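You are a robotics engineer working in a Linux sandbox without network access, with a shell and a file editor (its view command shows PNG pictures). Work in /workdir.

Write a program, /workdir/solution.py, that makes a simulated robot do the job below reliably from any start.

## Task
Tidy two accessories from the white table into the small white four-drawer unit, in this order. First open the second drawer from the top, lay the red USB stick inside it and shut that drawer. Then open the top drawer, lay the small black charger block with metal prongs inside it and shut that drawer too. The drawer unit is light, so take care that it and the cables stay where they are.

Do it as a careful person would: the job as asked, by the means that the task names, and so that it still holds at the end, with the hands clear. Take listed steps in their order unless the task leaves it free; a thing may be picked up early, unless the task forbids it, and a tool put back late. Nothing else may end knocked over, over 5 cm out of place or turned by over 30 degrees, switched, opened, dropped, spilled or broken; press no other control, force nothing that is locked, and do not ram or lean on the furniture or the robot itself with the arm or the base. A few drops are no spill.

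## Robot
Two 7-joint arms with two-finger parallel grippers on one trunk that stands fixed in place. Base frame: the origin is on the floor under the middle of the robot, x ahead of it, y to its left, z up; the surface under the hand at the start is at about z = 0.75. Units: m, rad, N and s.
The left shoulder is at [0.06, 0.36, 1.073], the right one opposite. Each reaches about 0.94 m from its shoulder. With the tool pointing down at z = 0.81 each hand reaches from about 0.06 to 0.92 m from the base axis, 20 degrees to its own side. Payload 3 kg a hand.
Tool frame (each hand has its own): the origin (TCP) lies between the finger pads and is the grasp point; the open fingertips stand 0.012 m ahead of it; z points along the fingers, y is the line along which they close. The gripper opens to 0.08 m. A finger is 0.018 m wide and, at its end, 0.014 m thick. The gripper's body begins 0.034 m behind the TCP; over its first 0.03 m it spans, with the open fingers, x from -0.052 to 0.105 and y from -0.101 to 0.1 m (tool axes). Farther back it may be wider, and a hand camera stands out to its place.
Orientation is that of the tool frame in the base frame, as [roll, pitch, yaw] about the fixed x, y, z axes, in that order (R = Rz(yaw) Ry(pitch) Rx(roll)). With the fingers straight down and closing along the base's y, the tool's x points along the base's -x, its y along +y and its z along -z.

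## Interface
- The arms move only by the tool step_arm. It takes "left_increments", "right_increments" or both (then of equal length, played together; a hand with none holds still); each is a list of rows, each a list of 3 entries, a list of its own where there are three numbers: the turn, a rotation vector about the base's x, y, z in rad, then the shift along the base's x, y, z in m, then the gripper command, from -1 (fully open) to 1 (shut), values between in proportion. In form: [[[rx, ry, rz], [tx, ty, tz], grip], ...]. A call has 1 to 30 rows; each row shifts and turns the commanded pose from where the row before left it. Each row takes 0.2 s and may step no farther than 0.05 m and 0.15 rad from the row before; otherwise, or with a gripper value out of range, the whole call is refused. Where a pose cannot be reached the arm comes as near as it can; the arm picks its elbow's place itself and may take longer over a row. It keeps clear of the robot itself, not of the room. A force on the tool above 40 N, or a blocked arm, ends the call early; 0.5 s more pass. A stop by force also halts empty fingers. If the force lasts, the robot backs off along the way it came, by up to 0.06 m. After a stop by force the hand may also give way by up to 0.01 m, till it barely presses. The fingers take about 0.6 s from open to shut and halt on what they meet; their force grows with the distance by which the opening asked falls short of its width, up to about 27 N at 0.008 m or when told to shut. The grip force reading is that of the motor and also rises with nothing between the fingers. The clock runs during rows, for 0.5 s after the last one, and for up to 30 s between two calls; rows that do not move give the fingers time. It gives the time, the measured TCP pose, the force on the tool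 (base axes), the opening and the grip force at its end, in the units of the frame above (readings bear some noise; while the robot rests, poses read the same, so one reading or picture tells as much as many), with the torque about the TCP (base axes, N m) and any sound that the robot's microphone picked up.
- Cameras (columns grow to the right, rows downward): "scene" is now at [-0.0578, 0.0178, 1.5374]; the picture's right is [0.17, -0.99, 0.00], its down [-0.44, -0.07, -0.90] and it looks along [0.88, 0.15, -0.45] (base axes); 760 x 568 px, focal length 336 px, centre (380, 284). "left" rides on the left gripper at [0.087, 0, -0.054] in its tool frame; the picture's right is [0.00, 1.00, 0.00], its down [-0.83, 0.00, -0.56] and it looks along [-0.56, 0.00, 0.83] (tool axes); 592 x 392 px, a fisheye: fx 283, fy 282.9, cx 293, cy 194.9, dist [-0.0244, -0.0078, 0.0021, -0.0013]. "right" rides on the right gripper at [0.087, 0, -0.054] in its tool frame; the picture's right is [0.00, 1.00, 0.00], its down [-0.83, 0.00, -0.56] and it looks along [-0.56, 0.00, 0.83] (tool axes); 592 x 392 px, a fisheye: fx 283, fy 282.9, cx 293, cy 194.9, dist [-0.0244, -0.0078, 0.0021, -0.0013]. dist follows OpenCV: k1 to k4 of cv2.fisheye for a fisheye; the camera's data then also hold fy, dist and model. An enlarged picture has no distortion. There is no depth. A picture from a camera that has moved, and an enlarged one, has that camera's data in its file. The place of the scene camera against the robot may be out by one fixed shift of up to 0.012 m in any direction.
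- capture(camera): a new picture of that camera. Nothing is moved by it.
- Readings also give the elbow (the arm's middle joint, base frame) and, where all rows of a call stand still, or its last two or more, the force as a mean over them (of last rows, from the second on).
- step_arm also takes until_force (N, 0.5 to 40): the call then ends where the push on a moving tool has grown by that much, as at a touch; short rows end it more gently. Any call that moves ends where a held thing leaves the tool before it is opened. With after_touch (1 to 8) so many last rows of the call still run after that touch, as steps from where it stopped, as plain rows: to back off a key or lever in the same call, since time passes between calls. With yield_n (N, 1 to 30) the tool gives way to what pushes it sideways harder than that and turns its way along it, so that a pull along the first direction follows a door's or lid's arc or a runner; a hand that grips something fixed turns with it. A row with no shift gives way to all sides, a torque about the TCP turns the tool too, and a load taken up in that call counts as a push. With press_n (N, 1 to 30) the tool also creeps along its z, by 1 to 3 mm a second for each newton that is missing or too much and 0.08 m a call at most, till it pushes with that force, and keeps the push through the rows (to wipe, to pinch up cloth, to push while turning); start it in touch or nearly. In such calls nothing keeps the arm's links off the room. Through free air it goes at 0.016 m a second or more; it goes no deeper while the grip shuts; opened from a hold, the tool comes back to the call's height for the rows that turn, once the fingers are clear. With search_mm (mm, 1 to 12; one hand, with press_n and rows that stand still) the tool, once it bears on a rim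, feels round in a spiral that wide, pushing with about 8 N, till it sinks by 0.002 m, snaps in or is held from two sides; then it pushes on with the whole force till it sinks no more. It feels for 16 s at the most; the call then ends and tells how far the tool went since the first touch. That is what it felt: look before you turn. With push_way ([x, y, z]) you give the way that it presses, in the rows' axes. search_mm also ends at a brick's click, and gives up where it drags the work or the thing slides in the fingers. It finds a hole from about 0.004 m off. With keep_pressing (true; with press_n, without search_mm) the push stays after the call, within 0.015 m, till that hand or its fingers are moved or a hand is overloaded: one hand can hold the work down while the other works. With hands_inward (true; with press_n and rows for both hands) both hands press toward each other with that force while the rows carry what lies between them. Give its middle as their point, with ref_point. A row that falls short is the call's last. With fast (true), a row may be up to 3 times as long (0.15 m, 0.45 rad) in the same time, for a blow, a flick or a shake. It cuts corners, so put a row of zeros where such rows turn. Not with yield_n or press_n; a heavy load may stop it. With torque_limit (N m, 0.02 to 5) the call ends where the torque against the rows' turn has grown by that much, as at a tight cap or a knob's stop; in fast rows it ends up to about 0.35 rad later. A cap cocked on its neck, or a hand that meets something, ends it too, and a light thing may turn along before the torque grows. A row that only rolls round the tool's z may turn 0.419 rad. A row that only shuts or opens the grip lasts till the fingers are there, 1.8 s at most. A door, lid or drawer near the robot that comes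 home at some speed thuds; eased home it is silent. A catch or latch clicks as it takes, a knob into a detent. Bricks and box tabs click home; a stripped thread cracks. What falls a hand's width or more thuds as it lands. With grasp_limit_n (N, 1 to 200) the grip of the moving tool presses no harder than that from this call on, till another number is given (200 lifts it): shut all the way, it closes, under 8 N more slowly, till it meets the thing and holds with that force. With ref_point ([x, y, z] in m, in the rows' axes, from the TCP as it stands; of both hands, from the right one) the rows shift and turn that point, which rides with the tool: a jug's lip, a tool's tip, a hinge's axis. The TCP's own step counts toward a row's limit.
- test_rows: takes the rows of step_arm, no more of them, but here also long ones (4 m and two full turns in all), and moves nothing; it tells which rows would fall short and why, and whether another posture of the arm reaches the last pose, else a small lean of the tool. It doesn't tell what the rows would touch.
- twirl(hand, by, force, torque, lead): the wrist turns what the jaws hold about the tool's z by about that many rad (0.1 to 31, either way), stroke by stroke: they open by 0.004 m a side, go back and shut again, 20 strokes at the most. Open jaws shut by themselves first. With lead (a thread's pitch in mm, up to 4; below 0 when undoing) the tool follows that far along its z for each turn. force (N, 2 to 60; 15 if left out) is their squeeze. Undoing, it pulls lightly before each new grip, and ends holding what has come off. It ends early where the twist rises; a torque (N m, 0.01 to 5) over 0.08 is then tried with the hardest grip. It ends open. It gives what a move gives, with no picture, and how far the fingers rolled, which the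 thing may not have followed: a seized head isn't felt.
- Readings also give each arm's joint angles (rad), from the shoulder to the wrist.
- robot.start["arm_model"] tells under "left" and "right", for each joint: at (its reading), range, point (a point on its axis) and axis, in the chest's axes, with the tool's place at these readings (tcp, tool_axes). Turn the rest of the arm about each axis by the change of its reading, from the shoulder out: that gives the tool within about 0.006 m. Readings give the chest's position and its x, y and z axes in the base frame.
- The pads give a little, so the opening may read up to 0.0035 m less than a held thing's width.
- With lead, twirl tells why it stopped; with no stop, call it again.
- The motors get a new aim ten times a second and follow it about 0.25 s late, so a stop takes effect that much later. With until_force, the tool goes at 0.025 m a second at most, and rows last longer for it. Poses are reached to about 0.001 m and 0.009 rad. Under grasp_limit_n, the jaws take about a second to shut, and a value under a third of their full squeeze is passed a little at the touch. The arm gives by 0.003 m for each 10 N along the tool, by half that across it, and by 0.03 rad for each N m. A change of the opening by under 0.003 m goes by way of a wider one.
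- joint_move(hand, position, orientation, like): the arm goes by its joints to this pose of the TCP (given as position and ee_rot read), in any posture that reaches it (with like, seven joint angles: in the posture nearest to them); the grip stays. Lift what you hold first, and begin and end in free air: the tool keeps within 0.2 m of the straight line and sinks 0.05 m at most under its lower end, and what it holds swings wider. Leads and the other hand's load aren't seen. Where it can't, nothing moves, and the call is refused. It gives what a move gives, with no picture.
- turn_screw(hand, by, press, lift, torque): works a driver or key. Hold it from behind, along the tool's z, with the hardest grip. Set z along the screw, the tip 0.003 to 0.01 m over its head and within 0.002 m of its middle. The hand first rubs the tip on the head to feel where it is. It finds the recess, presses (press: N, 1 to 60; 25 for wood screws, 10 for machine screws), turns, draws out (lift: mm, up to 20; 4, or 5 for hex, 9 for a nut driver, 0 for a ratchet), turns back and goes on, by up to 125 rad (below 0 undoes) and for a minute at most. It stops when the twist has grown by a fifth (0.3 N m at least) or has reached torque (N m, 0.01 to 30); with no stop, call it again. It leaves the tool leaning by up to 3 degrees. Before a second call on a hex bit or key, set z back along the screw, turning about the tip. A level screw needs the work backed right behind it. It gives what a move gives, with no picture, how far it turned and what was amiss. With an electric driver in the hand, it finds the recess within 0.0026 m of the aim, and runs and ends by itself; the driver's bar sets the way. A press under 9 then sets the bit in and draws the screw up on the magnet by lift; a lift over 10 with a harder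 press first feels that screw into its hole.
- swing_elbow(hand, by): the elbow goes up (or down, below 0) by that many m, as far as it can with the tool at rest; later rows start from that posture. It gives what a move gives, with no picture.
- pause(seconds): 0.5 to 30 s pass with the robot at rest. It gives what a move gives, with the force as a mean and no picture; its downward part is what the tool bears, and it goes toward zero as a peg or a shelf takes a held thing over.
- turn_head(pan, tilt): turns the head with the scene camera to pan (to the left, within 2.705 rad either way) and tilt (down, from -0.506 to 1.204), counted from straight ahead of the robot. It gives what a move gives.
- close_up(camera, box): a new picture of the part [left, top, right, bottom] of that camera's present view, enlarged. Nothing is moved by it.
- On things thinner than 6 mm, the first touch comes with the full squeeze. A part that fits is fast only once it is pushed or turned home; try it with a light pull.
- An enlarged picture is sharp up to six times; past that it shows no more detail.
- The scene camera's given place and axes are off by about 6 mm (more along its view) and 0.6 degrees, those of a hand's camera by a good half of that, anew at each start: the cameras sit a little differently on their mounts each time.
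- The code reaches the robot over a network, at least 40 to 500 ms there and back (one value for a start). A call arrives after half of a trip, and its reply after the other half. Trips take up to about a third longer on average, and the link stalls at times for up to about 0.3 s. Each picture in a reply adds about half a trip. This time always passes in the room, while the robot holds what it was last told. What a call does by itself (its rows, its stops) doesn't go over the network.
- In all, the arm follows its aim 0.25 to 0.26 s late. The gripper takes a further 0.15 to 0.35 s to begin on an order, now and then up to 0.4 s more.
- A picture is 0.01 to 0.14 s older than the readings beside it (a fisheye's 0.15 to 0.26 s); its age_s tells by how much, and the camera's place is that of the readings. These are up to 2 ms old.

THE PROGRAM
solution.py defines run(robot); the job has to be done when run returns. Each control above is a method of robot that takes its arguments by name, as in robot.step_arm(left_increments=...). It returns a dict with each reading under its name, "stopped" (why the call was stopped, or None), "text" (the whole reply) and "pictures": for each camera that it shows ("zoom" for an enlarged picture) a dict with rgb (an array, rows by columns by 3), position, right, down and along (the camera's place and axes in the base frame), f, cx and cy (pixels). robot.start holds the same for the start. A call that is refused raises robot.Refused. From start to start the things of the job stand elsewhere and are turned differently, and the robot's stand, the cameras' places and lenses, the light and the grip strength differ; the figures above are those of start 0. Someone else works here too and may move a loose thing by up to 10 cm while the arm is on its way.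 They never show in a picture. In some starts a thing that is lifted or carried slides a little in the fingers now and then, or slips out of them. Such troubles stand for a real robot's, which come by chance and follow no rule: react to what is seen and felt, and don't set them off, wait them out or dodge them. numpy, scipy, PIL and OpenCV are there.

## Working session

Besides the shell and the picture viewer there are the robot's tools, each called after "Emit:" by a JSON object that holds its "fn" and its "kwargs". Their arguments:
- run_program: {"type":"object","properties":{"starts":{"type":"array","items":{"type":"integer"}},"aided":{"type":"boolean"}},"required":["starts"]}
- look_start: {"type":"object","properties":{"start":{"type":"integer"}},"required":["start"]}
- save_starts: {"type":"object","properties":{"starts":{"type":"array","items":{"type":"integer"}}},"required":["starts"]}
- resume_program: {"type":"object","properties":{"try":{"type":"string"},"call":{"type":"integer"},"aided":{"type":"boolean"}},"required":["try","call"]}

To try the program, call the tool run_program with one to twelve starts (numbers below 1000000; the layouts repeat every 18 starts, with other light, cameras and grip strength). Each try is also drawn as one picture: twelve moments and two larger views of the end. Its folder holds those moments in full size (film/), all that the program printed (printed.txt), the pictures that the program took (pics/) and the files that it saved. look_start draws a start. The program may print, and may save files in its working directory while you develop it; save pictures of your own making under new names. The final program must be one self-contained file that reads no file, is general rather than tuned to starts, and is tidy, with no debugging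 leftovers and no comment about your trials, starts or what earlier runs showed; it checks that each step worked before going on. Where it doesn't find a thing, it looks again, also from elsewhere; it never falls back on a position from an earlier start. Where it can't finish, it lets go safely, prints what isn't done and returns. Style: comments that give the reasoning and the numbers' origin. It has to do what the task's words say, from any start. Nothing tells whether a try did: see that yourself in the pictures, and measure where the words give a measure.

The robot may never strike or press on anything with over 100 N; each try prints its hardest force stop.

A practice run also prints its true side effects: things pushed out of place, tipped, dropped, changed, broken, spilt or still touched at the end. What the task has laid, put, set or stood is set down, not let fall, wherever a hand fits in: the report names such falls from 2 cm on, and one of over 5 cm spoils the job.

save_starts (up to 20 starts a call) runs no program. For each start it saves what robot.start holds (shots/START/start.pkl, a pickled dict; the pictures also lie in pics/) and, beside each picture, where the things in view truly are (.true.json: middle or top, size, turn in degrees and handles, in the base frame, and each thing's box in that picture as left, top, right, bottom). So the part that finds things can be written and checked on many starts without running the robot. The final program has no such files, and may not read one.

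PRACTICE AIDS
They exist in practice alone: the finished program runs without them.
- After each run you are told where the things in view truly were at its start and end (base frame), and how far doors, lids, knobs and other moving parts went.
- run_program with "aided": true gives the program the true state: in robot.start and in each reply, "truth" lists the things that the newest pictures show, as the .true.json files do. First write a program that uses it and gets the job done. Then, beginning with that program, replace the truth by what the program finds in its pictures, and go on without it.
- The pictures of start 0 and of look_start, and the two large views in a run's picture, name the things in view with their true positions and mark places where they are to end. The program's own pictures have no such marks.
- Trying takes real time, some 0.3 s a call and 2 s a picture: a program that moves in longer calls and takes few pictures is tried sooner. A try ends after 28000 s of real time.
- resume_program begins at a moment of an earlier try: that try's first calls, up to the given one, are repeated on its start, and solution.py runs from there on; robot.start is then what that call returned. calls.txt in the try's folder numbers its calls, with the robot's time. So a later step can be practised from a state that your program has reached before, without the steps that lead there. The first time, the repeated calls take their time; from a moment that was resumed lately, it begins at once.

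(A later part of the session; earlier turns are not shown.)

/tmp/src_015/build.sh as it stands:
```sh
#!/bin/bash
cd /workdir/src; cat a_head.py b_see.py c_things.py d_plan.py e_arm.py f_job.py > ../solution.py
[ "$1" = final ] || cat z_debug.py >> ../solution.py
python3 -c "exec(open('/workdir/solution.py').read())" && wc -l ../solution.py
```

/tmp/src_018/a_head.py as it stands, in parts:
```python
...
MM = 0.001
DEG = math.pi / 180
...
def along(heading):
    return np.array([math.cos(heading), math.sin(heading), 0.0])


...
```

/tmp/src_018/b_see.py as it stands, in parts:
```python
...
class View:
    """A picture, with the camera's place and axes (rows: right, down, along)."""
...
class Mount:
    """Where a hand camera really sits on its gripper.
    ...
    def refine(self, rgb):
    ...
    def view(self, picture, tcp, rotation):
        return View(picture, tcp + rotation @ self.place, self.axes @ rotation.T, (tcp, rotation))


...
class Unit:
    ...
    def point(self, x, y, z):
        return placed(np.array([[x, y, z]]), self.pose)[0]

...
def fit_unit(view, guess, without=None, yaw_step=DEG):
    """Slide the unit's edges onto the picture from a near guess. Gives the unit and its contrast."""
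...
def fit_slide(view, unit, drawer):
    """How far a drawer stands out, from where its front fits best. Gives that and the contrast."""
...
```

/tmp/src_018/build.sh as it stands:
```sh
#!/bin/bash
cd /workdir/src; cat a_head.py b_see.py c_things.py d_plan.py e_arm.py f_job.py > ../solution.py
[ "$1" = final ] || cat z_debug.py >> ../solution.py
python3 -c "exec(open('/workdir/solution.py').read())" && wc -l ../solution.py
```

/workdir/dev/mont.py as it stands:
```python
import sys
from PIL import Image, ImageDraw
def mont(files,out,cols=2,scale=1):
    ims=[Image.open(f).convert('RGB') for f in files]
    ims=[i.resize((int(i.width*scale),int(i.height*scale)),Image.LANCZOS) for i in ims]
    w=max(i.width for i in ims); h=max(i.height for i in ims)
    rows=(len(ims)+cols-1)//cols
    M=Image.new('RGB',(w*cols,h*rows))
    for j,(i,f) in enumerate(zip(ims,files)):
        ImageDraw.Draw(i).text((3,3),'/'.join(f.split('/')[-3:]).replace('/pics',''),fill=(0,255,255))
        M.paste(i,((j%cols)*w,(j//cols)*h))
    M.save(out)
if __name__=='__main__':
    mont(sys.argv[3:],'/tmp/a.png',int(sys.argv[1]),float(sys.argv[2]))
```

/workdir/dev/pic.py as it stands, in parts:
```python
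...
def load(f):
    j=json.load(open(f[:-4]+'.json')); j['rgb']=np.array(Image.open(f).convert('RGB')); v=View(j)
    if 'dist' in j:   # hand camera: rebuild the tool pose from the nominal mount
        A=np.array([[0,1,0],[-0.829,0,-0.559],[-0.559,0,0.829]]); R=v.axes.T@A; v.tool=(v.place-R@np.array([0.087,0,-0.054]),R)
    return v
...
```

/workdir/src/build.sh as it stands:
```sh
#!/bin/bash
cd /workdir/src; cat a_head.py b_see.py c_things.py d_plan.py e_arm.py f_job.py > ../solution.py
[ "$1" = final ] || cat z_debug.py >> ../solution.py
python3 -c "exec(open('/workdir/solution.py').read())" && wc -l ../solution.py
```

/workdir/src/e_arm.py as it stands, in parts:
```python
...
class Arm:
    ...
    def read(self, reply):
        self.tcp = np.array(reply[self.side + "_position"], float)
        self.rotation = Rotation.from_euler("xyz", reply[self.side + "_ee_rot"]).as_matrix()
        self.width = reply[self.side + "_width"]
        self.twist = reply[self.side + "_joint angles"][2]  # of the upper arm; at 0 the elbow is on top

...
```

```bash
cd /workdir; grep -v "^Q" runs/020_start3/debug.txt | cut -c1-200 | tail -130 | head -110
```

```text
      TRUE usb [0.951, -0.041, 0.869] 27.0 0
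      TRUE second -0.0
      TRUE usb [0.956, -0.041, 0.869] 27.0 0
   fit_unit (U[878.7  -6.1 750.2] -0.5 {},1.199)
   fit_slide = (0.000,1.083)
> locate (charger)
   find_things (S[813.9 148.5] 91deg w36 c0.73)
   see = S[800.  129.1] 90deg w36 c0.63
   locate = (left,S[800.  129.1] 90deg w36 c0.63)
> open_drawer (0)
   fit_unit (U[878.2  -6.6 750.2] -0.5 {},0.936)
   fit_slide = (-0.001,1.901)
   [73] r [865.5  -5.4 943.6] w9.5 F[0.8, 0.3, 3.2] ['grasp_limit_n'] t168.5  
      TRUE usb [0.954, -0.041, 0.869] 27.0 0
      TRUE top 0.1388
      TRUE mini [0.999, -0.006, 0.865] -90.0 0
   [74] r [724.3  -4.2 943.1] w9.4 F[1.0, 0.0, 3.3] [] t172.6  
   [75] r [724.2  -4.3 942. ] w27.5 F[-0.5, -0.6, -0.6] ['grasp_limit_n'] t174.8  
   fit_unit (U[878.5  -5.8 748.7] -0.5 {0: np.float64(140.7)},0.574)
   fit_slide = (0.141,0.860)
> locate (charger)
   see = S[799.2 129.7] 91deg w36 c0.55
   locate = (left,S[799.2 129.7] 91deg w36 c0.55)
> pick (left,S[799.2 129.7] 91deg w36 c0.55,P[799 130 768][-89  85   0],0.056)
   see = S[800.2 129.6] 90deg w36 c0.50
   [87] l [799.9 128.9 766.3] w55.9 F[0.0, 0.2, -0.3] ['until_force'] t204.6  
   [88] l [800.  128.9 766.3] w35.8 F[0.2, 1.0, 0.3] ['grasp_limit_n'] t208.2  
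      TRUE plug [0.799, 0.12, 0.794] -90.0 0
   [89] l [798.9 128.6 798.3] w35.8 F[0.3, 0.5, 0.5] [] t210.1  
   pick = True
> lay (left,S[799.2 129.7] 91deg w36 c0.55,0)
   lay = P[818 -10 941][-26  75   0]
   DROP at 0.31
      TRUE plug [0.799, 0.119, 0.988] -89.0 0
   [90] l [799.3 128.2 992.2] w35.8 F[-1.0, -0.3, -0.2] [] t215.0  
      TRUE plug [0.808, 0.078, 0.996] -71.0 4
   [91] l [805.6  86.2 999.6] w35.8 F[-0.2, -0.3, -0.9] [] t217.3  
      TRUE plug [0.832, -0.096, 0.762] -150.0 180
   [92] l [805.4  86.2 998.6] w43.5 F[-1.0, -0.2, 0.5] [] t220.1  heard: thud
   lay = False
> lies_in (left,charger,0)
   share_in_drawer = 0.000
   share_in_drawer = 0.045
   share_in_drawer = 0.000
   lies_in = False
> locate (charger)
   see = None
   see = None
   see = None
   find_things (S[855.8 -76.5] 31deg w36 c0.41)
   see = S[838.9 -92.4] 30deg w36 c0.70
   locate = (right,S[838.9 -92.4] 30deg w36 c0.70)
> slide (right,S[838.9 -92.4] 30deg w36 c0.70,P[ 843 -140  791][  -1   60 -184],P[ 730 -181  791][  -1   60 -184])
      TRUE top 0.134
      TRUE usb [0.952, -0.027, 0.869] 19.0 0
   see = S[840.9 -91.9] 29deg w36 c0.68
   [119] r [ 844.3 -141.4  791. ] w79.7 F[-0.4, -1.0, 1.4] ['until_force'] t282.7  stopped in row 10 (right hand): the force on the tool changed by as much as was asked; the commanded pose now lies on
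   [120] r [ 844.6 -141.5  790.8] w79.8 F[-0.1, 1.2, 2.9] ['press_n'] t283.7  
      TRUE plug [0.721, -0.137, 0.762] -150.0 180
   [121] r [ 732.2 -182.2  790.3] w79.6 F[1.6, 0.8, 2.8] ['press_n'] t289.4  
> locate (charger)
   see = S[ 727.7 -132.7] 27deg w36 c0.68
   locate = (right,S[ 727.7 -132.7] 27deg w36 c0.68)
> open_drawer (0)
   fit_unit (U[887.9 -15.3 756.2] -0.5 {0: np.float64(140.9)},0.229)
   fit_slide = (0.002,0.282)
   fit_unit (U[890.4 -14.5 754.2] -0.5 {0: np.float64(140.9)},0.237)
   fit_slide = (0.024,0.198)
   find_unit = (U[903.7  42.8 745.1] -4.0 {0: np.float64(140.9)},0.648)
      TRUE mini [1.0, 0.003, 0.864] -100.0 0
   fit_unit (U[896.7  36.9 752.9] -4.0 {0: np.float64(140.9)},0.131)
   fit_slide = (0.142,0.290)
> locate (charger)
   see = S[ 728.1 -133. ] 29deg w36 c0.45
   locate = (right,S[ 728.1 -133. ] 29deg w36 c0.45)
> open_drawer (0)
   fit_unit (U[885.1  33.6 747.1] -4.0 {0: np.float64(140.9)},0.214)
   fit_slide = (0.108,0.396)
   fit_unit (U[883.3  34.1 748.6] -4.0 {0: np.float64(140.9)},0.209)
   fit_slide = (0.146,0.889)
   find_unit = (U[887.9  17.8 750. ] -11.0 {0: np.float64(140.9)},0.944)
   fit_unit (U[880.5  23.9 749.5] -11.0 {0: np.float64(140.9)},0.617)
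   fit_slide = (0.144,1.105)
> locate (charger)
   find_things (S[ 727.9 -133. ] 28deg w36 c0.48,S[ 802.5 -185. ] 116deg w36 c0.24)
   see = S[ 727.9 -133. ] 28deg w36 c0.48
   locate = (right,S[ 727.9 -133. ] 28deg w36 c0.48)
> pick (right,S[ 727.9 -133. ] 28deg w36 c0.48,P[ 728 -133  768][28 85  0],0.056)
   see = S[ 728.6 -132.6] 30deg w36 c0.71
   [167] r [ 729.9 -134.1  767.8] w56.1 F[-0.1, 0.0, 0.0] ['until_force'] t408.3  
      TRUE plug [0.721, -0.139, 0.762] -152.0 180
   [168] r [ 729.8 -134.1  767.8] w35.7 F[0.5, -1.2, 0.0] ['grasp_limit_n'] t411.1  
      TRUE plug [0.72, -0.139, 0.79] -152.0 180
   [169] r [ 729.3 -133.9  795.6] w35.7 F[-0.3, -0.1, 0.0] [] t412.9  
   pick = True
> lay (right,S[ 727.9 -133. ] 28deg w36 c0.48,0)
   lay = P[817  31 945][18 72  0]
      TRUE plug [0.721, -0.14, 0.971] -152.0 180
   [170] r [ 729.8 -134.8  976.5] w35.7 F[0.1, 0.2, -1.3] [] t417.3  
      TRUE plug [0.807, 0.03, 1.007] -163.0 168
   [171] r [ 815.7   32.8 1014.6] w35.7 F[-0.2, -0.1, 1.1] [] t419.9  
      TRUE plug [0.809, 0.029, 1.006] -162.0 168
   [172] r [ 817.3   31.8 1014.1] w35.7 F[0.9, 0.3, -0.4] [] t421.2  
      TRUE plug [0.808, 0.027, 0.988] -163.0 168
   [173] r [816.7  29.5 995.6] w35.7 F[-0.8, -0.3, 0.1] [] t422.6  
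      TRUE plug [0.808, 0.028, 0.958] -162.0 168
   [174] r [816.7  30.6 965.8] w35.7 F[-0.7, 0.0, -0.3] ['until_force'] t429.2  
      TRUE plug [0.809, 0.027, 0.937] -162.0 168
   [175] r [817.4  30.1 944.7] w35.7 F[0.7, 0.1, -0.5] ['until_force'] t434.3  
      TRUE plug [0.809, 0.029, 0.929] -163.0 180
```

```bash
cd /workdir; grep -v "^Q" runs/020_start0/debug.txt | cut -c1-200 | tail -75; ls runs/020_start0/pics/*.png | tail -22
```

```text
   fit_unit (U[879.4 -55.5 751.8] 0.3 {1: np.float64(139.2)},1.033)
   fit_slide = (0.140,0.775)
      TRUE second 0.1354
      TRUE usb [0.807, -0.069, 0.869] -158.0 0
      TRUE second 0.0104
      TRUE usb [0.932, -0.07, 0.869] -158.0 0
      TRUE second 0.0054
      TRUE usb [0.937, -0.07, 0.869] -158.0 0
      TRUE second -0.0
      TRUE usb [0.944, -0.07, 0.869] -158.0 0
   [114] r [862.7 -56.1 892. ] w0.0 F[-0.9, 0.3, 0.3] [] t318.5  heard: thud
   fit_unit (U[880.5 -55.1 751.2] 0.0 {},1.184)
   fit_slide = (-0.001,1.168)
> locate (charger)
   find_things (S[817.7  79.3] 94deg w24 c0.94,S[802.7 270.4] 114deg w24 c0.24)
   see = S[801.1  78.6] 90deg w36 c0.66
   locate = (left,S[801.1  78.6] 90deg w36 c0.66)
> open_drawer (0)
   fit_unit (U[881.2 -54.5 750.7] 0.1 {},0.994)
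   fit_slide = (-0.001,1.941)
   [132] r [868.1 -55.3 943.8] w9.5 F[-0.2, -0.5, -0.5] ['grasp_limit_n'] t361.9  
      TRUE usb [0.942, -0.07, 0.869] -158.0 0
      TRUE top 0.1389
   [133] r [727.4 -54.9 943.8] w9.5 F[0.7, 0.4, 0.3] [] t366.1  
   [134] r [727.3 -54.9 943.8] w28.4 F[-0.2, 0.7, 0.4] ['grasp_limit_n'] t368.5  
   fit_unit (U[878.5 -54.9 751.5] 0.1 {0: np.float64(140.2)},0.534)
   fit_slide = (0.139,2.077)
> locate (charger)
   see = S[800.6  79. ] 90deg w36 c0.73
   locate = (left,S[800.6  79. ] 90deg w36 c0.73)
> pick (left,S[800.6  79. ] 90deg w36 c0.73,P[801  79 768][-89  85   0],0.056)
   see = S[799.6  78.6] 90deg w36 c0.56
   [146] l [798.5  78.7 766.8] w55.8 F[-0.1, 0.0, 0.9] ['until_force'] t400.2  
   [147] l [798.6  79.  767.2] w35.7 F[0.0, -0.1, -0.3] ['grasp_limit_n'] t402.9  
      TRUE plug [0.798, 0.07, 0.791] -89.0 0
   [148] l [798.3  79.3 796.6] w35.7 F[-0.4, -0.2, -1.2] [] t404.9  
   pick = True
> lay (left,S[800.6  79. ] 90deg w36 c0.73,0)
   lay = P[816 -50 948][-19  70   0]
   DROP at 0.71
      TRUE plug [0.798, 0.068, 0.986] -90.0 0
   [149] l [798.2  77.2 991.7] w35.7 F[0.0, -0.1, 0.3] [] t409.5  
      TRUE plug [0.819, -0.018, 1.008] -40.0 11
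   [150] l [ 810.9  -11.5 1011.4] w35.7 F[0.7, 0.3, -0.4] [] t412.4  
      TRUE plug [0.825, -0.038, 0.929] -28.0 0
      TRUE mini [0.999, -0.057, 0.864] -90.0 0
   lay = False
> lies_in (left,charger,0)
   share_in_drawer = 1.228
   lies_in = True
> shut_drawer (0)
   fit_unit (U[875.8 -56.4 765.7] 0.1 {0: np.float64(137.6)},0.353)
   fit_slide = (0.076,0.324)
   fit_unit (U[876.8 -55.6 764.6] 0.1 {0: np.float64(137.6)},0.308)
   fit_slide = (0.080,0.303)
   find_unit = (U[872.2 -66.3 751.9] -3.5 {0: np.float64(137.6)},0.887)
   fit_unit (U[888.  -54.9 760.1] -3.5 {0: np.float64(137.6)},0.299)
   fit_slide = (0.079,0.271)
> shut_drawer (0)
   fit_unit (U[887.7 -54.8 760.1] -3.5 {0: np.float64(137.6)},0.292)
   fit_slide = (0.123,0.281)
   fit_unit (U[892.7 -65.5 755.7] -3.5 {0: np.float64(137.6)},0.221)
   fit_slide = (0.113,0.474)
   find_unit = (U[876.7 -59.5 750.8] -0.8 {0: np.float64(137.6)},0.883)
   fit_unit (U[876.7 -56.  764.7] -0.8 {0: np.float64(137.6)},0.335)
   fit_slide = (0.088,0.437)
> shut_drawer (0)
   fit_unit (U[875.3 -56.3 765.6] -0.8 {0: np.float64(137.6)},0.374)
   fit_slide = (0.076,0.295)
   fit_unit (U[876.3 -55.8 765.1] -0.8 {0: np.float64(137.6)},0.312)
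   fit_slide = (0.079,0.328)
   find_unit = (U[877.3 -59.4 750.8] -0.6 {0: np.float64(137.6)},0.883)
   fit_unit (U[887.9 -54.5 760.3] -0.6 {0: np.float64(137.6)},0.258)
   fit_slide = (0.080,0.264)
calls 200 low 0.849 elbow y 0.36 real 713
runs/020_start0/pics/137_right.png
runs/020_start0/pics/147_right.png
runs/020_start0/pics/152_scene.png
runs/020_start0/pics/153_zoom.png
runs/020_start0/pics/155_left.png
runs/020_start0/pics/160_right.png
runs/020_start0/pics/170_right.png
runs/020_start0/pics/174_left.png
runs/020_start0/pics/176_left.png
runs/020_start0/pics/189_left.png
runs/020_start0/pics/193_right.png
runs/020_start0/pics/195_right.png
runs/020_start0/pics/200_right.png
runs/020_start0/pics/204_right.png
runs/020_start0/pics/210_right.png
runs/020_start0/pics/212_right.png
runs/020_start0/pics/216_right.png
runs/020_start0/pics/221_right.png
runs/020_start0/pics/226_right.png
runs/020_start0/pics/228_right.png
runs/020_start0/pics/232_right.png
runs/020_start0/pics/237_right.png
```

```bash
cd /workdir; P=runs/020_start0/pics; python3 dev/mont.py 2 1 $P/170_right.png $P/193_right.png $P/195_right.png $P/200_right.png; sed -n '185,205p' runs/020_start0/calls.txt | cut -c1-200
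```

```text
185 497.9 s joint_move
186 502.2 s joint_move
187 504.5 s step_arm
188 504.8 s capture
189 506.7 s step_arm
190 506.9 s capture
191 509.0 s step_arm
192 513.3 s joint_move
193 516.7 s step_arm
194 517.0 s capture
195 521.3 s step_arm
196 525.5 s joint_move
197 527.9 s step_arm
198 528.2 s capture
199 530.1 s step_arm
200 534.4 s joint_move
```

View /tmp/a.png

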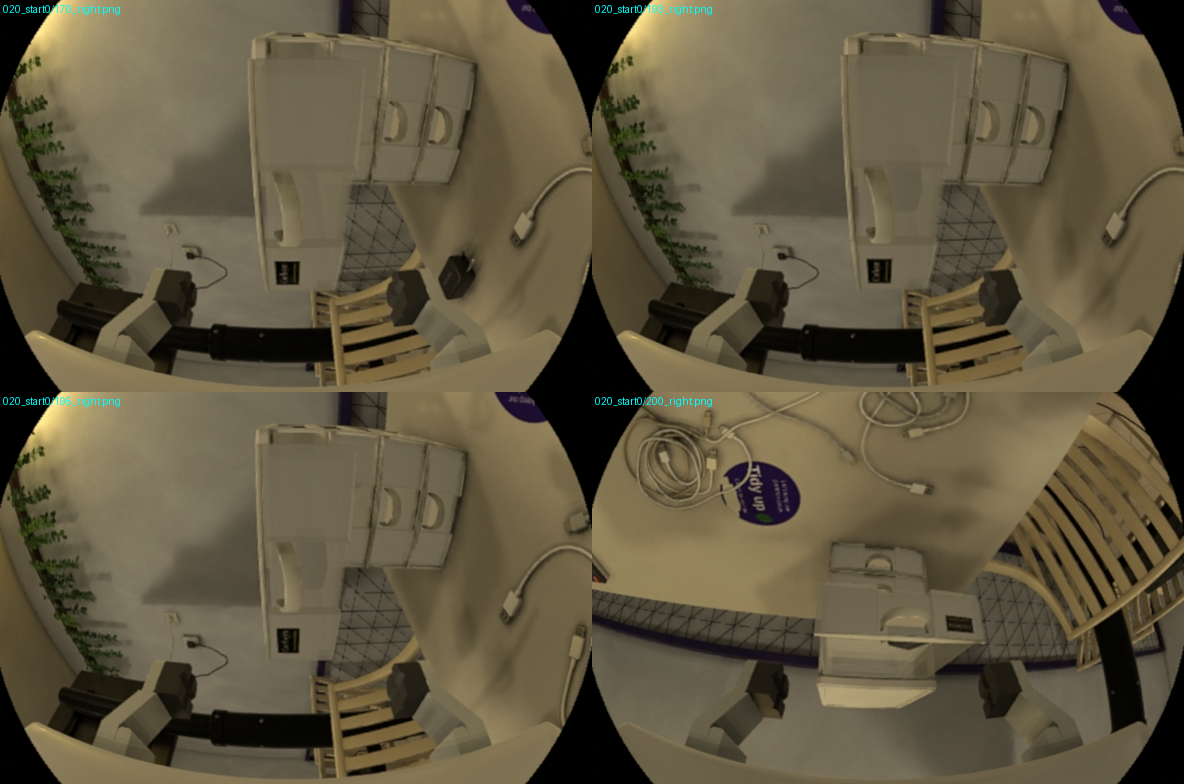

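```bash
cd /workdir; cat dev/mkunit.py dev/t_unit2.py; cat dev/t_unit3.py; nproc; cat runs/020_start0/pics/193_right.json | head -50
```

```text
# dataset of calibrated hand-camera views of the unit (measure_unit and inspect), with the true pose at that time
import glob,re,pickle,sys
exec(open('/workdir/dev/pic.py').read())
out=[]
for d in sorted(glob.glob('/workdir/runs/01[2-9]_start*')+glob.glob('/workdir/runs/0[2-9]*_start*')):
    try: log=open(d+'/debug.txt').read()
    except: continue
    T=re.findall(r'TRUE mini \[(.*?)\] (\S+)',log)
    if not T: continue
    c=np.array(eval(T[0][0])); U=np.r_[c[0]-0.1225,c[1],.75,0]
    z=sorted(glob.glob(f'{d}/pics/*_zoom.png'))[0]; out.append(('head',z,load(z).__dict__,U))
    for side in ('left','right'):
        fs=sorted(glob.glob(f'{d}/pics/*_{side}.png')); V=[load(f) for f in fs]
        pic=lambda v:dict(rgb=v.rgb,position=v.place,right=v.axes[0],down=v.axes[1],along=v.axes[2],f=v.focal[0],fy=v.focal[1],cx=v.centre[0]+.5,cy=v.centre[1]+.5,dist=v.dist)
        m=Mount(pic(V[0]),*V[0].tool); m.pictures.append(V[0].rgb)
        for f,v in zip(fs[1:],V[1:]):
            t,R=v.tool; pitch=math.asin(-R[2,2])/DEG
            kind='above' if abs(pitch-65)<2 and t[2]>1 and int(f.split('/')[-1][:3])<12 else 'front' if abs(pitch)<2 and abs(t[0]-U[0]+0.09)<0.02 else 'open%d'%(t[2]<0.92) if abs(pitch)<2 and abs(t[0]-U[0]+0.19)<0.012 else None
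            if kind and not any(o[0]==kind and o[1].startswith(d+'/') for o in out):
                (len(m.pictures)<4 or not hasattr(m,'done')) and m.refine(v.rgb); m.done=1; out.append((kind,f,m.view(pic(v),t,R).__dict__,U))
            elif len(m.pictures)<4: m.pictures.append(v.rgb)
pickle.dump(out,open('/workdir/dev/unitset.pkl','wb')); print(len(out))
import pickle,time,sys
from multiprocessing import Pool
exec(open('/workdir/dev/pic.py').read())
cv2.setNumThreads(1)
D=pickle.load(open('/workdir/dev/unitset.pkl','rb'))
def one(i):
    a,f,w,U=D[i]; v=View.__new__(View); v.__dict__=w; rng=np.random.default_rng(i); r=[]
    t=time.time(); n=1 if a=='head' else 2
    for k in range(n):
        if a=='head': u,c=find_unit(v,(0.55,-0.45),(1.05,0.45),{})
        elif a=='above':
            near=U[:2]+rng.normal(0,0.01,2); u,c=find_unit(v,near-.12,near+.12,{})
        elif a=='front':
            u,c=fit_unit(v,Unit(U+rng.normal(0,1,4)*(4*MM,3*MM,3*MM,3*DEG)),without=SECOND)
        else:
            d=int(a[-1]); u,c=fit_unit(v,Unit(U+rng.normal(0,1,4)*(3*MM,2*MM,MM,0.3*DEG),{d:0.139}),without=d,yaw_step=0)
        r.append((c,u.pose))
    c,p=min(r,key=lambda r:r[0])
    return a,f[14:-4].replace('/pics',''),(p-U)/(MM,MM,MM,DEG),c,(time.time()-t)/n
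R=Pool().map(one,range(len(D)))
np.set_printoptions(precision=1)
for kind in ('head','above','front','open0','open1'):
    S=[r for r in R if r[0]==kind]; E=np.array([r[2] for r in S])
    print(kind,len(S),'err mean',E.mean(0),'sd',E.std(0),'max',np.abs(E-E.mean(0)).max(0),'contrast',np.round(np.sort([r[3] for r in S])[:4],2).tolist(),round(np.median([r[3] for r in S]),2),'time',round(np.mean([r[4] for r in S]),2))
    for r in S:
        if (np.abs(r[2]-E.mean(0))>((40,25,25,6) if kind=='head' else (4,3,3,1.5))).any(): print('   ',r[1],r[2],round(r[3],2))
import pickle,time,sys
from multiprocessing import Pool
exec(open('/workdir/dev/pic.py').read())
cv2.setNumThreads(1)
D=pickle.load(open('/workdir/dev/unitset.pkl','rb'))
def fit(view,guess,without,blur,step,n,ystep,nseed,thin):
    sharp,soft=log_grey(view.rgb,1.0),log_grey(view.rgb,blur)
    bright,dark=guess.edges(without)
    sc=lambda im,k:(lambda poses:view.contrast(im,placed(bright[::k],poses),placed(dark[::k],poses)))
    span=np.arange(-n,n+1)*step*MM
    poses=guess.pose+lattice(span,span,span,np.arange(-2,3)*ystep*DEG)
    seeds=poses[np.argsort(-sc(soft,thin)(poses))[:nseed]]
    seeds=[climb(sc(soft,thin),s,(MM*1.5,MM*1.5,MM*1.5,1.5*DEG),1) for s in seeds]
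    seeds.sort(key=lambda f:-f[1])
    return max((climb(sc(sharp,1),s,(MM,MM,MM,DEG),3) for s,_ in seeds[:2]),key=lambda f:f[1])
C=[(1.0,2,4,4,6,2),(2,3,3,4,4,2),(3,3,3,4,4,2),(4,3,3,4,4,2),(3,4,2,5,4,2)]
def one(i):
    a,f,w,U=D[i]; v=View.__new__(View); v.__dict__=w; rng=np.random.default_rng(i); wo=SECOND if a=='front' else None
    ref,c0=fit_unit(v,Unit(U+(MM,0,0,0)),without=wo); out=[]
    G=[U+rng.normal(0,1,4)*(6*MM,4*MM,4*MM,5*DEG) for k in range(2)]
    for c in C:
        t=time.time(); out.append((sum(fit(v,Unit(g),wo,*c)[1]<c0-0.08 for g in G),(time.time()-t)/2))
    return a,out
R=Pool().map(one,[i for i in range(len(D)) if i%3!=2])
for kind in ('above','front'):
    S=np.array([r[1] for r in R if r[0]==kind])
    for j,c in enumerate(C): print(kind,c,int(S[:,j,0].sum()),'/',2*len(S),round(S[:,j,1].mean(),2))
2
{"position": [0.6368, -0.1413, 0.9443], "right": [-0.0022, -0.004, -1.0], "down": [-0.5629, 0.8266, -0.002], "along": [0.8266, 0.5629, -0.0041], "f": 283.0, "cx": 293.0, "cy": 194.9, "fy": 282.9, "dist": [-0.0244, -0.0078, 0.0021, -0.0013], "model": "fisheye", "age_s": 0.181}
```

```bash
cd /workdir; cat dev/pic.py; cat > dev/mkopen.py <<'EOF'
# all level views of a far-out drawer, with the true unit pose and slide at that time
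import glob,re,pickle,sys
exec(open('/workdir/dev/pic.py').read())
cv2.setNumThreads(1)
from multiprocessing import Pool
def one(d):
    out=[]
    try: L=open(d+'/debug.txt').read().split('\n')
    except: return out
    st=[];U=None;sl={0:0,1:0};dr=None
    for l in L:
        m=re.search(r'TRUE mini \[(.*?)\] (\S+)',l)
        if m: c=np.array(eval(m[1])); yaw=(float(m[2])+90)*DEG; U=np.r_[c[:2]-0.1225*along(yaw)[:2],.75,yaw]
        m=re.search(r'TRUE (top|second) (\S+)',l)
        if m: sl[int(m[1]=='second')]=float(m[2])
        m=re.search(r'> (open|shut)_drawer \((\d)',l)
        if m: dr=int(m[2])
        if l.startswith('   fit_unit'): st.append((dr,U,sl[dr]))
    if U is None: return out
    fs=sorted(glob.glob(f'{d}/pics/*_left.png')+glob.glob(f'{d}/pics/*_right.png'))
    pic=lambda v:dict(rgb=v.rgb,position=v.place,right=v.axes[0],down=v.axes[1],along=v.axes[2],f=v.focal[0],fy=v.focal[1],cx=v.centre[0]+.5,cy=v.centre[1]+.5,dist=v.dist)
    M={};lev=[]
    for f in fs:
        v=load(f); side=f.split('_')[-1][:-4]; t,R=v.tool
        if side not in M: M[side]=Mount(pic(v),t,R)
        m=M[side]
        if len(m.pictures)<3: m.pictures.append(v.rgb)
        elif len(m.pictures)==3: m.refine(v.rgb)
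        if abs(R[2,2])<0.035: lev.append((f,v,side))
    if len(lev)!=len(st): print('mismatch',d,len(lev),len(st)); return out
    for (f,v,side),(dr,U,s) in zip(lev,st):
        m=M[side]
        if len(m.pictures)<4: m.refine(m.pictures.pop())
        if s>0.1 and U is not None: out.append((dr,f,m.view(pic(v),*v.tool).__dict__,U,s))
    return out
D=sorted(glob.glob('/workdir/runs/01[4-9]_start*')+glob.glob('/workdir/runs/0[2-9]*_start*'))
out=sum(Pool().map(one,D),[])
pickle.dump(out,open('/workdir/dev/openset.pkl','wb')); print(len(out))
EOF
src/build.sh; time python3 dev/mkopen.py
```

```text
import json
from PIL import Image
exec(''.join(open(f'/workdir/src/{n}.py').read() for n in('a_head','b_see','c_things','d_plan')))
np.set_printoptions(precision=3,suppress=True,linewidth=200)
def load(f):
    j=json.load(open(f[:-4]+'.json')); j['rgb']=np.array(Image.open(f).convert('RGB')); v=View(j)
    if 'dist' in j:   # hand camera: rebuild the tool pose from the nominal mount
        A=np.array([[0,1,0],[-0.829,0,-0.559],[-0.559,0,0.829]]); R=v.axes.T@A; v.tool=(v.place-R@np.array([0.087,0,-0.054]),R)
    return v
def dataset(kind):
    import pickle
    for a,f,w,c in pickle.load(open('/workdir/dev/set.pkl','rb')):
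        if a==kind: v=View.__new__(View); v.__dict__=w; yield f.split('runs/')[1].replace('/pics','')[:-4],v,c
def tiles(ims,cols,out='/tmp/a.png'):
    h,w=ims[0].shape[:2]; M=np.zeros((h*math.ceil(len(ims)/cols),w*cols,3),np.uint8)
    for i,im in enumerate(ims): M[i//cols*h:i//cols*h+h,i%cols*w:i%cols*w+w]=im
    Image.fromarray(M).save(out)
def crop(v,p,s=None,k=3,n=150):
    u=v.pixels(p); r=0.055*283/np.linalg.norm(p-v.place); k=n/2/r
    A=np.array([[k,0,n/2-k*u[0]],[0,k,n/2-k*u[1]]]); im=cv2.warpAffine(v.rgb,A,(n,n),flags=cv2.INTER_CUBIC)
    im=(255*(im/255)**0.6).astype(np.uint8)
    if s is not None:
        for q in v.pixels(outline(v,s.pose[None],s.shape,s.thing.rounding,0)[0,0].reshape(-1,3)): cv2.circle(im,tuple(np.round(A@[*q,1]).astype(int)),0,(0,255,0),-1)
    return im
1338 ../solution.py
211
real	0m45.734s
user	1m16.579s
sys	0m8.306s
```

```bash
cd /workdir; cat > dev/t_open.py <<'EOF'
import pickle,time,sys
from multiprocessing import Pool
exec(open('/workdir/dev/pic.py').read())
cv2.setNumThreads(1)
D=pickle.load(open('/workdir/dev/openset.pkl','rb'))
C={'frame':dict(w=True,y=0),'joint':dict(w=False,y=0),'jointyaw':dict(w=False,y=DEG)}
def one(i):
    d,f,w,U,s=D[i]; v=View.__new__(View); v.__dict__=w; rng=np.random.default_rng(i); r={}
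    g=Unit(U+rng.normal(0,1,4)*(2*MM,2*MM,MM,0.3*DEG),{d:s+rng.normal(0.001,0.001)})
    for k,c in C.items():
        u,con=fit_unit(v,g,without=d if c['w'] else None,yaw_step=c['y']); sl,fc=fit_slide(v,u,d)
        e=u.point(-sl,0,0)-Unit(U).point(-s,0,0)
        r[k]=np.r_[(u.pose-U)/(MM,MM,MM,DEG),e[:2]/MM,con,fc]
    return d,f[14:-4].replace('/pics',''),r
R=Pool().map(one,range(len(D)))
np.set_printoptions(precision=1)
for d in (0,1):
  for k in C:
    S=[r for r in R if r[0]==d]; E=np.array([r[2][k] for r in S])
    print(d,k,len(S),'mean',E.mean(0)[:6],'sd',E.std(0)[:6],'max',np.abs(E-E.mean(0)).max(0)[:6],'con',np.round(np.sort(E[:,6])[:4],2).tolist(),round(np.median(E[:,6]),2),'front',np.round(np.sort(E[:,7])[:3],2).tolist())
    for r,e in zip(S,E):
        if (np.abs(e-E.mean(0))[:6]>(6,5,4,2.5,6,4)).any(): print('     ',r[1],e)
EOF
time python3 dev/t_open.py
```

```text
0 frame 112 mean [ 0.8  0.2  0.9 -0.1  6.6  0.4] sd [ 2.4  2.   3.8  0.3 20.1  2.2] max [ 12.3   9.1  14.2   0.8 121.5   9.5] con [0.24, 0.26, 0.27, 0.28] 0.75 front [0.2, 0.21, 0.3]
      014_start23/117_left [ 0.5 -1.6 -0.9 -0.  -1.3 -1.5  1.   2.4]
      014_start23/148_left [-0.6 -1.4 -0.5 -0.3 -2.9 -0.7  1.   1.8]
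      014_start25/131_right [ 2.2 -0.2 -0.9  0.1  0.1 -0.4  0.7  1.4]
      014_start25/168_right [ 1.4 -0.4 -0.4 -0.2  0.3 -0.   0.6  1.8]
      014_start26/132_right [ 1.5  2.5  0.1 -0.9  3.   4.6  0.7  2. ]
      014_start28/154_left [ 0.6 -1.3 -2.5 -0.3 -4.1 -0.4  0.8  1.5]
      014_start28/194_left [-1.1 -0.9 -1.1 -0.2 -1.3 -0.4  0.7  2.2]
      014_start31/114_right [ 1.   0.1  0.2 -0.2 -0.6  0.5  0.8  1.9]
      014_start31/147_right [-0.9 -0.1  0.7 -0.7  0.5  1.6  0.8  2.1]
      014_start34/134_left [-0.4  0.2 -1.2  0.5 -1.6 -0.9  0.6  1.1]
      015_start20/134_left [ 1.2  0.5 -1.7  0.  -3.2  0.5  0.8  1.4]
      015_start20/164_left [-0.6  0.9 -0.9  0.1 -0.5  0.5  0.7  2.1]
      015_start28/157_left [ 0.7 -1.3 -2.6  0.2 -2.8 -1.8  0.8  1.1]
      015_start28/186_left [-1.2 -0.7 -1.4  0.3  0.3 -1.3  0.8  2.4]
      015_start34/134_left [ 0.2 -0.2 -1.4  0.3 -5.  -0.9  0.7  1.1]
      015_start43/184_right [ 0.6  0.1  0.6  0.5 -0.5 -1.1  0.7  2.2]
      015_start51/165_left [-1.  -0.9 -0.6 -0.4 -3.2  0.1  0.7  2. ]
      016_start55/132_right [-0.2  4.1  0.4 -0.3  0.1  4.8  0.8  2.2]
      016_start55/164_right [-0.7  4.   0.7 -0.1  0.1  4.3  0.7  2.1]
      016_start59/116_left [ 0.6 -1.1 -1.1 -0.3 -0.6 -0.4  1.   2.4]
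      016_start60/132_right [ 0.1 -0.  -0.3  0.1 -1.2 -0.3  0.8  1.8]
      016_start60/164_right [-1.2 -0.8  0.4  0.2 -1.  -1.2  0.7  2.2]
      016_start64/134_left [-2.2  1.4 -0.4  0.2  0.4  0.9  0.8  1.5]
      016_start65/131_right [ 1.4  0.6 -0.3 -0.  -0.4  0.7  0.7  1.7]
      016_start65/164_right [ 0.1  0.8 -0.  -0.1  0.3  0.9  0.6  2. ]
      016_start66/117_left [ 1.3 -2.4 -0.4 -0.4 -0.8 -1.4  0.8  2.2]
      017_start0/171_right [-0.3  2.8  1.2 -0.7  1.3  4.4  0.7  2.1]
      017_start0/198_right [ 0.2  2.6  0.6  0.3 -0.   1.9  0.7  2.1]
      017_start1/172_right [ 2.2  1.2  1.1  0.5 -0.2  0.   0.9  2.3]
      017_start12/201_left [ 1.1  0.  -0.8  0.1  0.3 -0.1  0.9  2.2]
      017_start14/333_left [ 0.4 -3.   0.4 -0.1  0.3 -2.7  0.8  1.9]
      017_start3/109_right [ 0.3  0.3 -0.9 -0.2 -1.2  0.7  0.8  1.2]
      017_start3/193_right [ 0.1 -0.2 -0.7  0.3 -1.9 -0.9  0.7  1.6]
      017_start5/165_left [ 1.6  1.2 -1.1 -0.4  0.3  2.   0.8  2.3]
      017_start9/197_right [ 2.   3.9  0.3  0.5 -0.1  2.7  0.8  2.2]
      018_start0/038_right [ 0.9  2.2  0.6  0.4 -0.1  1.3  0.8  2.2]
      019_start21/035_right [-1.6  0.5  1.6 -0.4 -0.1  1.6  0.5  1.7]
      020_start0/170_right [-0.5  1.8  0.8  0.1 -0.1  1.7  0.5  2.1]
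      020_start0/193_right [-1.5  1.7 14.7 -0.1 54.9  1.9  0.4  0.3]
      020_start0/195_right [-0.1  2.5 14.  -0.4 58.3  3.   0.3  0.3]
      020_start0/204_right [ 0.9  1.7 13.4  0.7 49.9  0.6  0.3  0.4]
      020_start0/210_right [12.8  2.7  8.6  0.2 73.2  2.3  0.3  0.3]
      020_start0/212_right [13.   2.6  8.6 -0.2 80.4  2.9  0.3  0.3]
      020_start0/221_right [-0.2  1.8 13.8 -0.1 47.2  2.   0.3  0.5]
      020_start0/226_right [-0.6  1.3 14.3  0.3 54.8  0.9  0.4  0.3]
      020_start0/228_right [ 0.6  2.3 13.7 -0.2 58.   2.6  0.3  0.4]
      020_start0/237_right [-0.8  1.7 15.1  0.3 60.6  1.2  0.3  0.3]
      020_start12/160_left [ 0.8  0.6 -1.  -0.5 -1.2  1.9  0.9  2.2]
      020_start21/155_right [-1.2  0.6  2.  -0.2  0.3  1.1  0.5  1.3]
      020_start21/189_right [-0.5  0.6  1.6 -0.3  0.   1.2  0.5  1.7]
      020_start23/129_left [ 0.1 -0.2 -0.8 -0.4 -0.8  0.8  1.   2.4]
      020_start3/101_right [ 1.9  0.7 -1.7 -0.  -0.3  0.7  0.6  0.5]
      020_start3/162_right [ 9.4 -8.9 -6.   0.1 -5.6 -9.1  0.3  0.2]
      020_start3/164_right [ 13.1  -8.2   4.3  -0.2 128.1  -8.1   0.2   0.2]
      020_start3/173_right [-0.8 -1.6 -0.1 -0.1 -0.2 -1.4  0.6  1.6]
      020_start3/183_left [ 1.2 -0.9 -1.8  0.5 -2.5 -1.5  0.6  1.4]
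      020_start3/185_left [ 1.1 -0.8 -2.4  0.3 -3.4 -0.8  0.6  1.5]
      020_start3/194_left [ 0.2 -0.4 -1.7  0.2 -3.3 -0.2  0.6  1.5]
      020_start3/221_left [-0.1 -0.7 -1.7  0.2 -2.1 -0.7  0.5  1.8]
0 joint 112 mean [ 1.4  0.3 -0.1 -0.1  1.7  0.5] sd [1.5 2.2 1.1 0.3 8.1 2.3] max [ 5.6  9.2  8.3  0.8 83.8  9.4] con [0.19, 0.2, 0.8, 0.8] 1.19 front [0.16, 0.19, 1.2]
      016_start55/132_right [-0.6  4.1  0.5 -0.3  0.2  4.8  1.3  2.2]
      016_start55/164_right [ 1.7  4.4  0.2 -0.1  0.   4.7  1.1  2.1]
      016_start64/134_left [-0.8  5.9 -0.8  0.2 -1.2  5.4  0.9  2.4]
      020_start3/162_right [ 7.  -8.9  8.2  0.1 85.5 -8.9  0.2  0.2]
      020_start3/164_right [ 6.5 -8.7 -4.6 -0.2  3.  -8.1  0.2  0.2]
0 jointyaw 112 mean [ 1.1  0.4 -0.  -0.2  0.5  0.8] sd [1.2 2.5 1.1 2.  1.2 5.4] max [ 3.2 16.5  8.9 17.   5.1 41.8] con [0.26, 0.49, 0.95, 0.97] 1.22 front [0.37, 1.36, 1.83]
      016_start55/132_right [-0.4  4.1  0.5 -0.4  0.4  5.1  1.3  2.2]
      016_start57/113_right [ 1.1 -1.   0.2  0.9 -0.1 -3.2  1.1  1.9]
      016_start57/146_right [ 0.9 -1.5  0.2  0.9 -0.3 -3.7  1.   2. ]
      016_start64/134_left [-1.3 -3.7 -0.6 -3.5 -1.   4.8  1.   2.2]
      016_start64/164_left [-0.9  1.1 -0.7 -1.6 -0.7  4.9  1.4  2.5]
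      017_start14/304_left [ 1.8 -3.1 -0.5  0.1  1.2 -3.3  1.3  2.4]
      017_start9/197_right [ 1.4  4.2  0.5 -0.4  1.3  5.1  1.3  2.2]
      020_start3/162_right [ -2.1  16.9   0.1 -10.9  -1.7  42.6   0.5   1.4]
      020_start3/164_right [  2.5  -6.3   8.9 -17.2   5.6  34.3   0.3   0.4]
      020_start3/173_right [-1.1 -2.2  0.3  0.8 -0.9 -4.   1.   1.8]
1 frame 99 mean [ 0.6  0.2 -0.3  0.  -1.2  0.2] sd [0.8 1.3 0.9 0.3 3.8 1.6] max [1.8 3.4 2.  0.8 9.5 4.6] con [0.98, 0.98, 0.99, 1.0] 1.19 front [0.68, 0.78, 0.79]
      014_start28/061_left [-0.3 -1.5 -2.2  0.3 -9.  -2.3  1.2  0.8]
      014_start28/118_left [-0.5 -1.1 -2.3 -0.4 -9.2 -0.1  1.2  1. ]
      014_start34/098_left [ 1.  -1.5 -1.7 -0.7 -8.   0.3  1.   1. ]
      015_start20/098_left [-0.3  2.1 -1.3  0.2 -9.4  1.6  1.2  1. ]
      015_start28/062_left [-0.2 -1.2 -2.2  0.2 -8.7 -1.8  1.2  0.9]
      015_start28/122_left [-0.3 -1.1 -2.1 -0.1 -9.8 -0.9  1.2  0.8]
      015_start33/061_left [ 0.3 -0.7 -1.1 -0.3 -7.4  0.   1.2  1. ]
      015_start34/062_left [ 1.4 -1.6 -1.7 -0.3 -8.3 -0.9  1.1  1. ]
      016_start66/039_left [ 1.  -3.2 -0.2  0.5  3.9 -4.5  1.2  1.5]
      017_start3/070_right [ 0.3 -0.4 -0.3  0.7 -8.1 -2.3  1.2  1.1]
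      020_start14/092_left [ 2.   0.4 -0.3  0.5  4.8 -0.8  1.2  1.3]
      020_start3/035_right [ -0.4   0.1  -0.5  -0.4 -10.6   1.1   1.1   0.7]
      020_start3/066_right [ -0.5  -0.5  -1.1  -0.5 -10.7   0.7   1.1   0.8]
1 joint 99 mean [ 0.8  0.2 -0.2  0.  -0.3  0.2] sd [0.9 1.3 0.8 0.3 2.9 1.5] max [ 1.7  3.3  1.8  0.8 10.   4.5] con [0.96, 0.96, 0.97, 0.97] 1.15 front [0.73, 0.8, 0.88]
      014_start34/062_left [ 1.1 -1.6 -1.3 -0.1 -6.4 -1.4  1.   1. ]
      015_start34/098_left [ 1.3 -1.7 -1.2  0.3 -6.4 -2.5  1.   0.9]
      016_start66/039_left [ 1.5 -3.  -0.2  0.5  3.4 -4.3  1.2  1.5]
      017_start3/070_right [ 0.  -0.4  0.1  0.7 -7.4 -2.3  1.   1.1]
      020_start3/035_right [ -0.4   0.1  -0.1  -0.4 -10.1   1.1   1.    0.7]
      020_start3/066_right [ -0.6  -0.5  -0.8  -0.5 -10.3   0.7   1.    0.8]
1 jointyaw 99 mean [ 0.7  0.3 -0.2 -0.4 -0.7  1.2] sd [0.8 1.2 0.8 0.6 1.8 1.2] max [1.7 3.2 1.7 1.4 9.5 3.9] con [0.96, 0.97, 0.97, 0.98] 1.19 front [0.75, 0.77, 0.9]
      020_start3/066_right [ -0.5  -0.5  -0.7  -0.4 -10.2   0.4   1.    0.8]
real	1m29.471s
user	2m38.402s
sys	0m6.767s
```

```bash
cd /workdir; grep -E "TRUE (mini|top|second)|fit_unit|^> |find_unit" runs/016_start64/debug.txt | cut -c1-150 | tail -48
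```

```text
      TRUE second 0.0
      TRUE top 0.0
      TRUE mini [0.951, 0.043, 0.864] -90.0 0
   find_unit = (U[847.4  44.7 758.1] 0.2 {},1.017)
   find_unit = (U[828.9  43.5 751.5] -0.6 {},0.824)
> locate (stick)
> slide (right,S[ 935.1 -239.8] 52deg w18 c0.74,P[ 930 -287  776][ -12   60 -184],P[ 864 -263  776][ -12   60 -184])
> locate (stick)
> open_drawer (1)
   fit_unit (U[829.3  42.9 750. ] -0.4 {},1.340)
      TRUE second 0.1391
   fit_unit (U[828.3  44.4 749.1] -0.4 {1: np.float64(140.1)},1.266)
> locate (stick)
> pick (right,S[ 869.4 -217.2] 52deg w18 c0.74,P[ 869 -217  763][52 75  0],0.038)
> lay (right,S[ 869.4 -217.2] 52deg w18 c0.74,1)
      TRUE second 0.1407
> lies_in (right,stick,1)
> shut_drawer (1)
   fit_unit (U[828.4  44.3 749.5] -0.4 {1: np.float64(139.1)},1.237)
      TRUE second 0.1356
      TRUE second 0.0113
      TRUE second 0.0079
      TRUE second -0.0
   fit_unit (U[829.4  44.9 750. ] -1.1 {},1.309)
> locate (charger)
> open_drawer (0)
   fit_unit (U[828.8  45.7 750.1] -1.5 {},1.233)
      TRUE top 0.1376
   fit_unit (U[827.3  46.2 749.7] -1.5 {0: np.float64(140.2)},0.872)
> locate (charger)
> pick (left,S[750.4 178.2] 91deg w36 c0.71,P[750 178 768][-89  80   0],0.056)
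> lay (left,S[750.4 178.2] 91deg w36 c0.71,0)
> lies_in (left,charger,0)
> shut_drawer (0)
   fit_unit (U[826.8  45.8 749.9] -1.5 {0: np.float64(138.7)},0.905)
      TRUE top 0.1352
      TRUE top 0.0128
      TRUE top 0.0083
      TRUE top -0.0
   fit_unit (U[827.7  46.2 750.1] -1.5 {},1.185)
> shut_drawer (1)
   fit_unit (U[828.4  45.4 750.2] -1.1 {},1.322)
```

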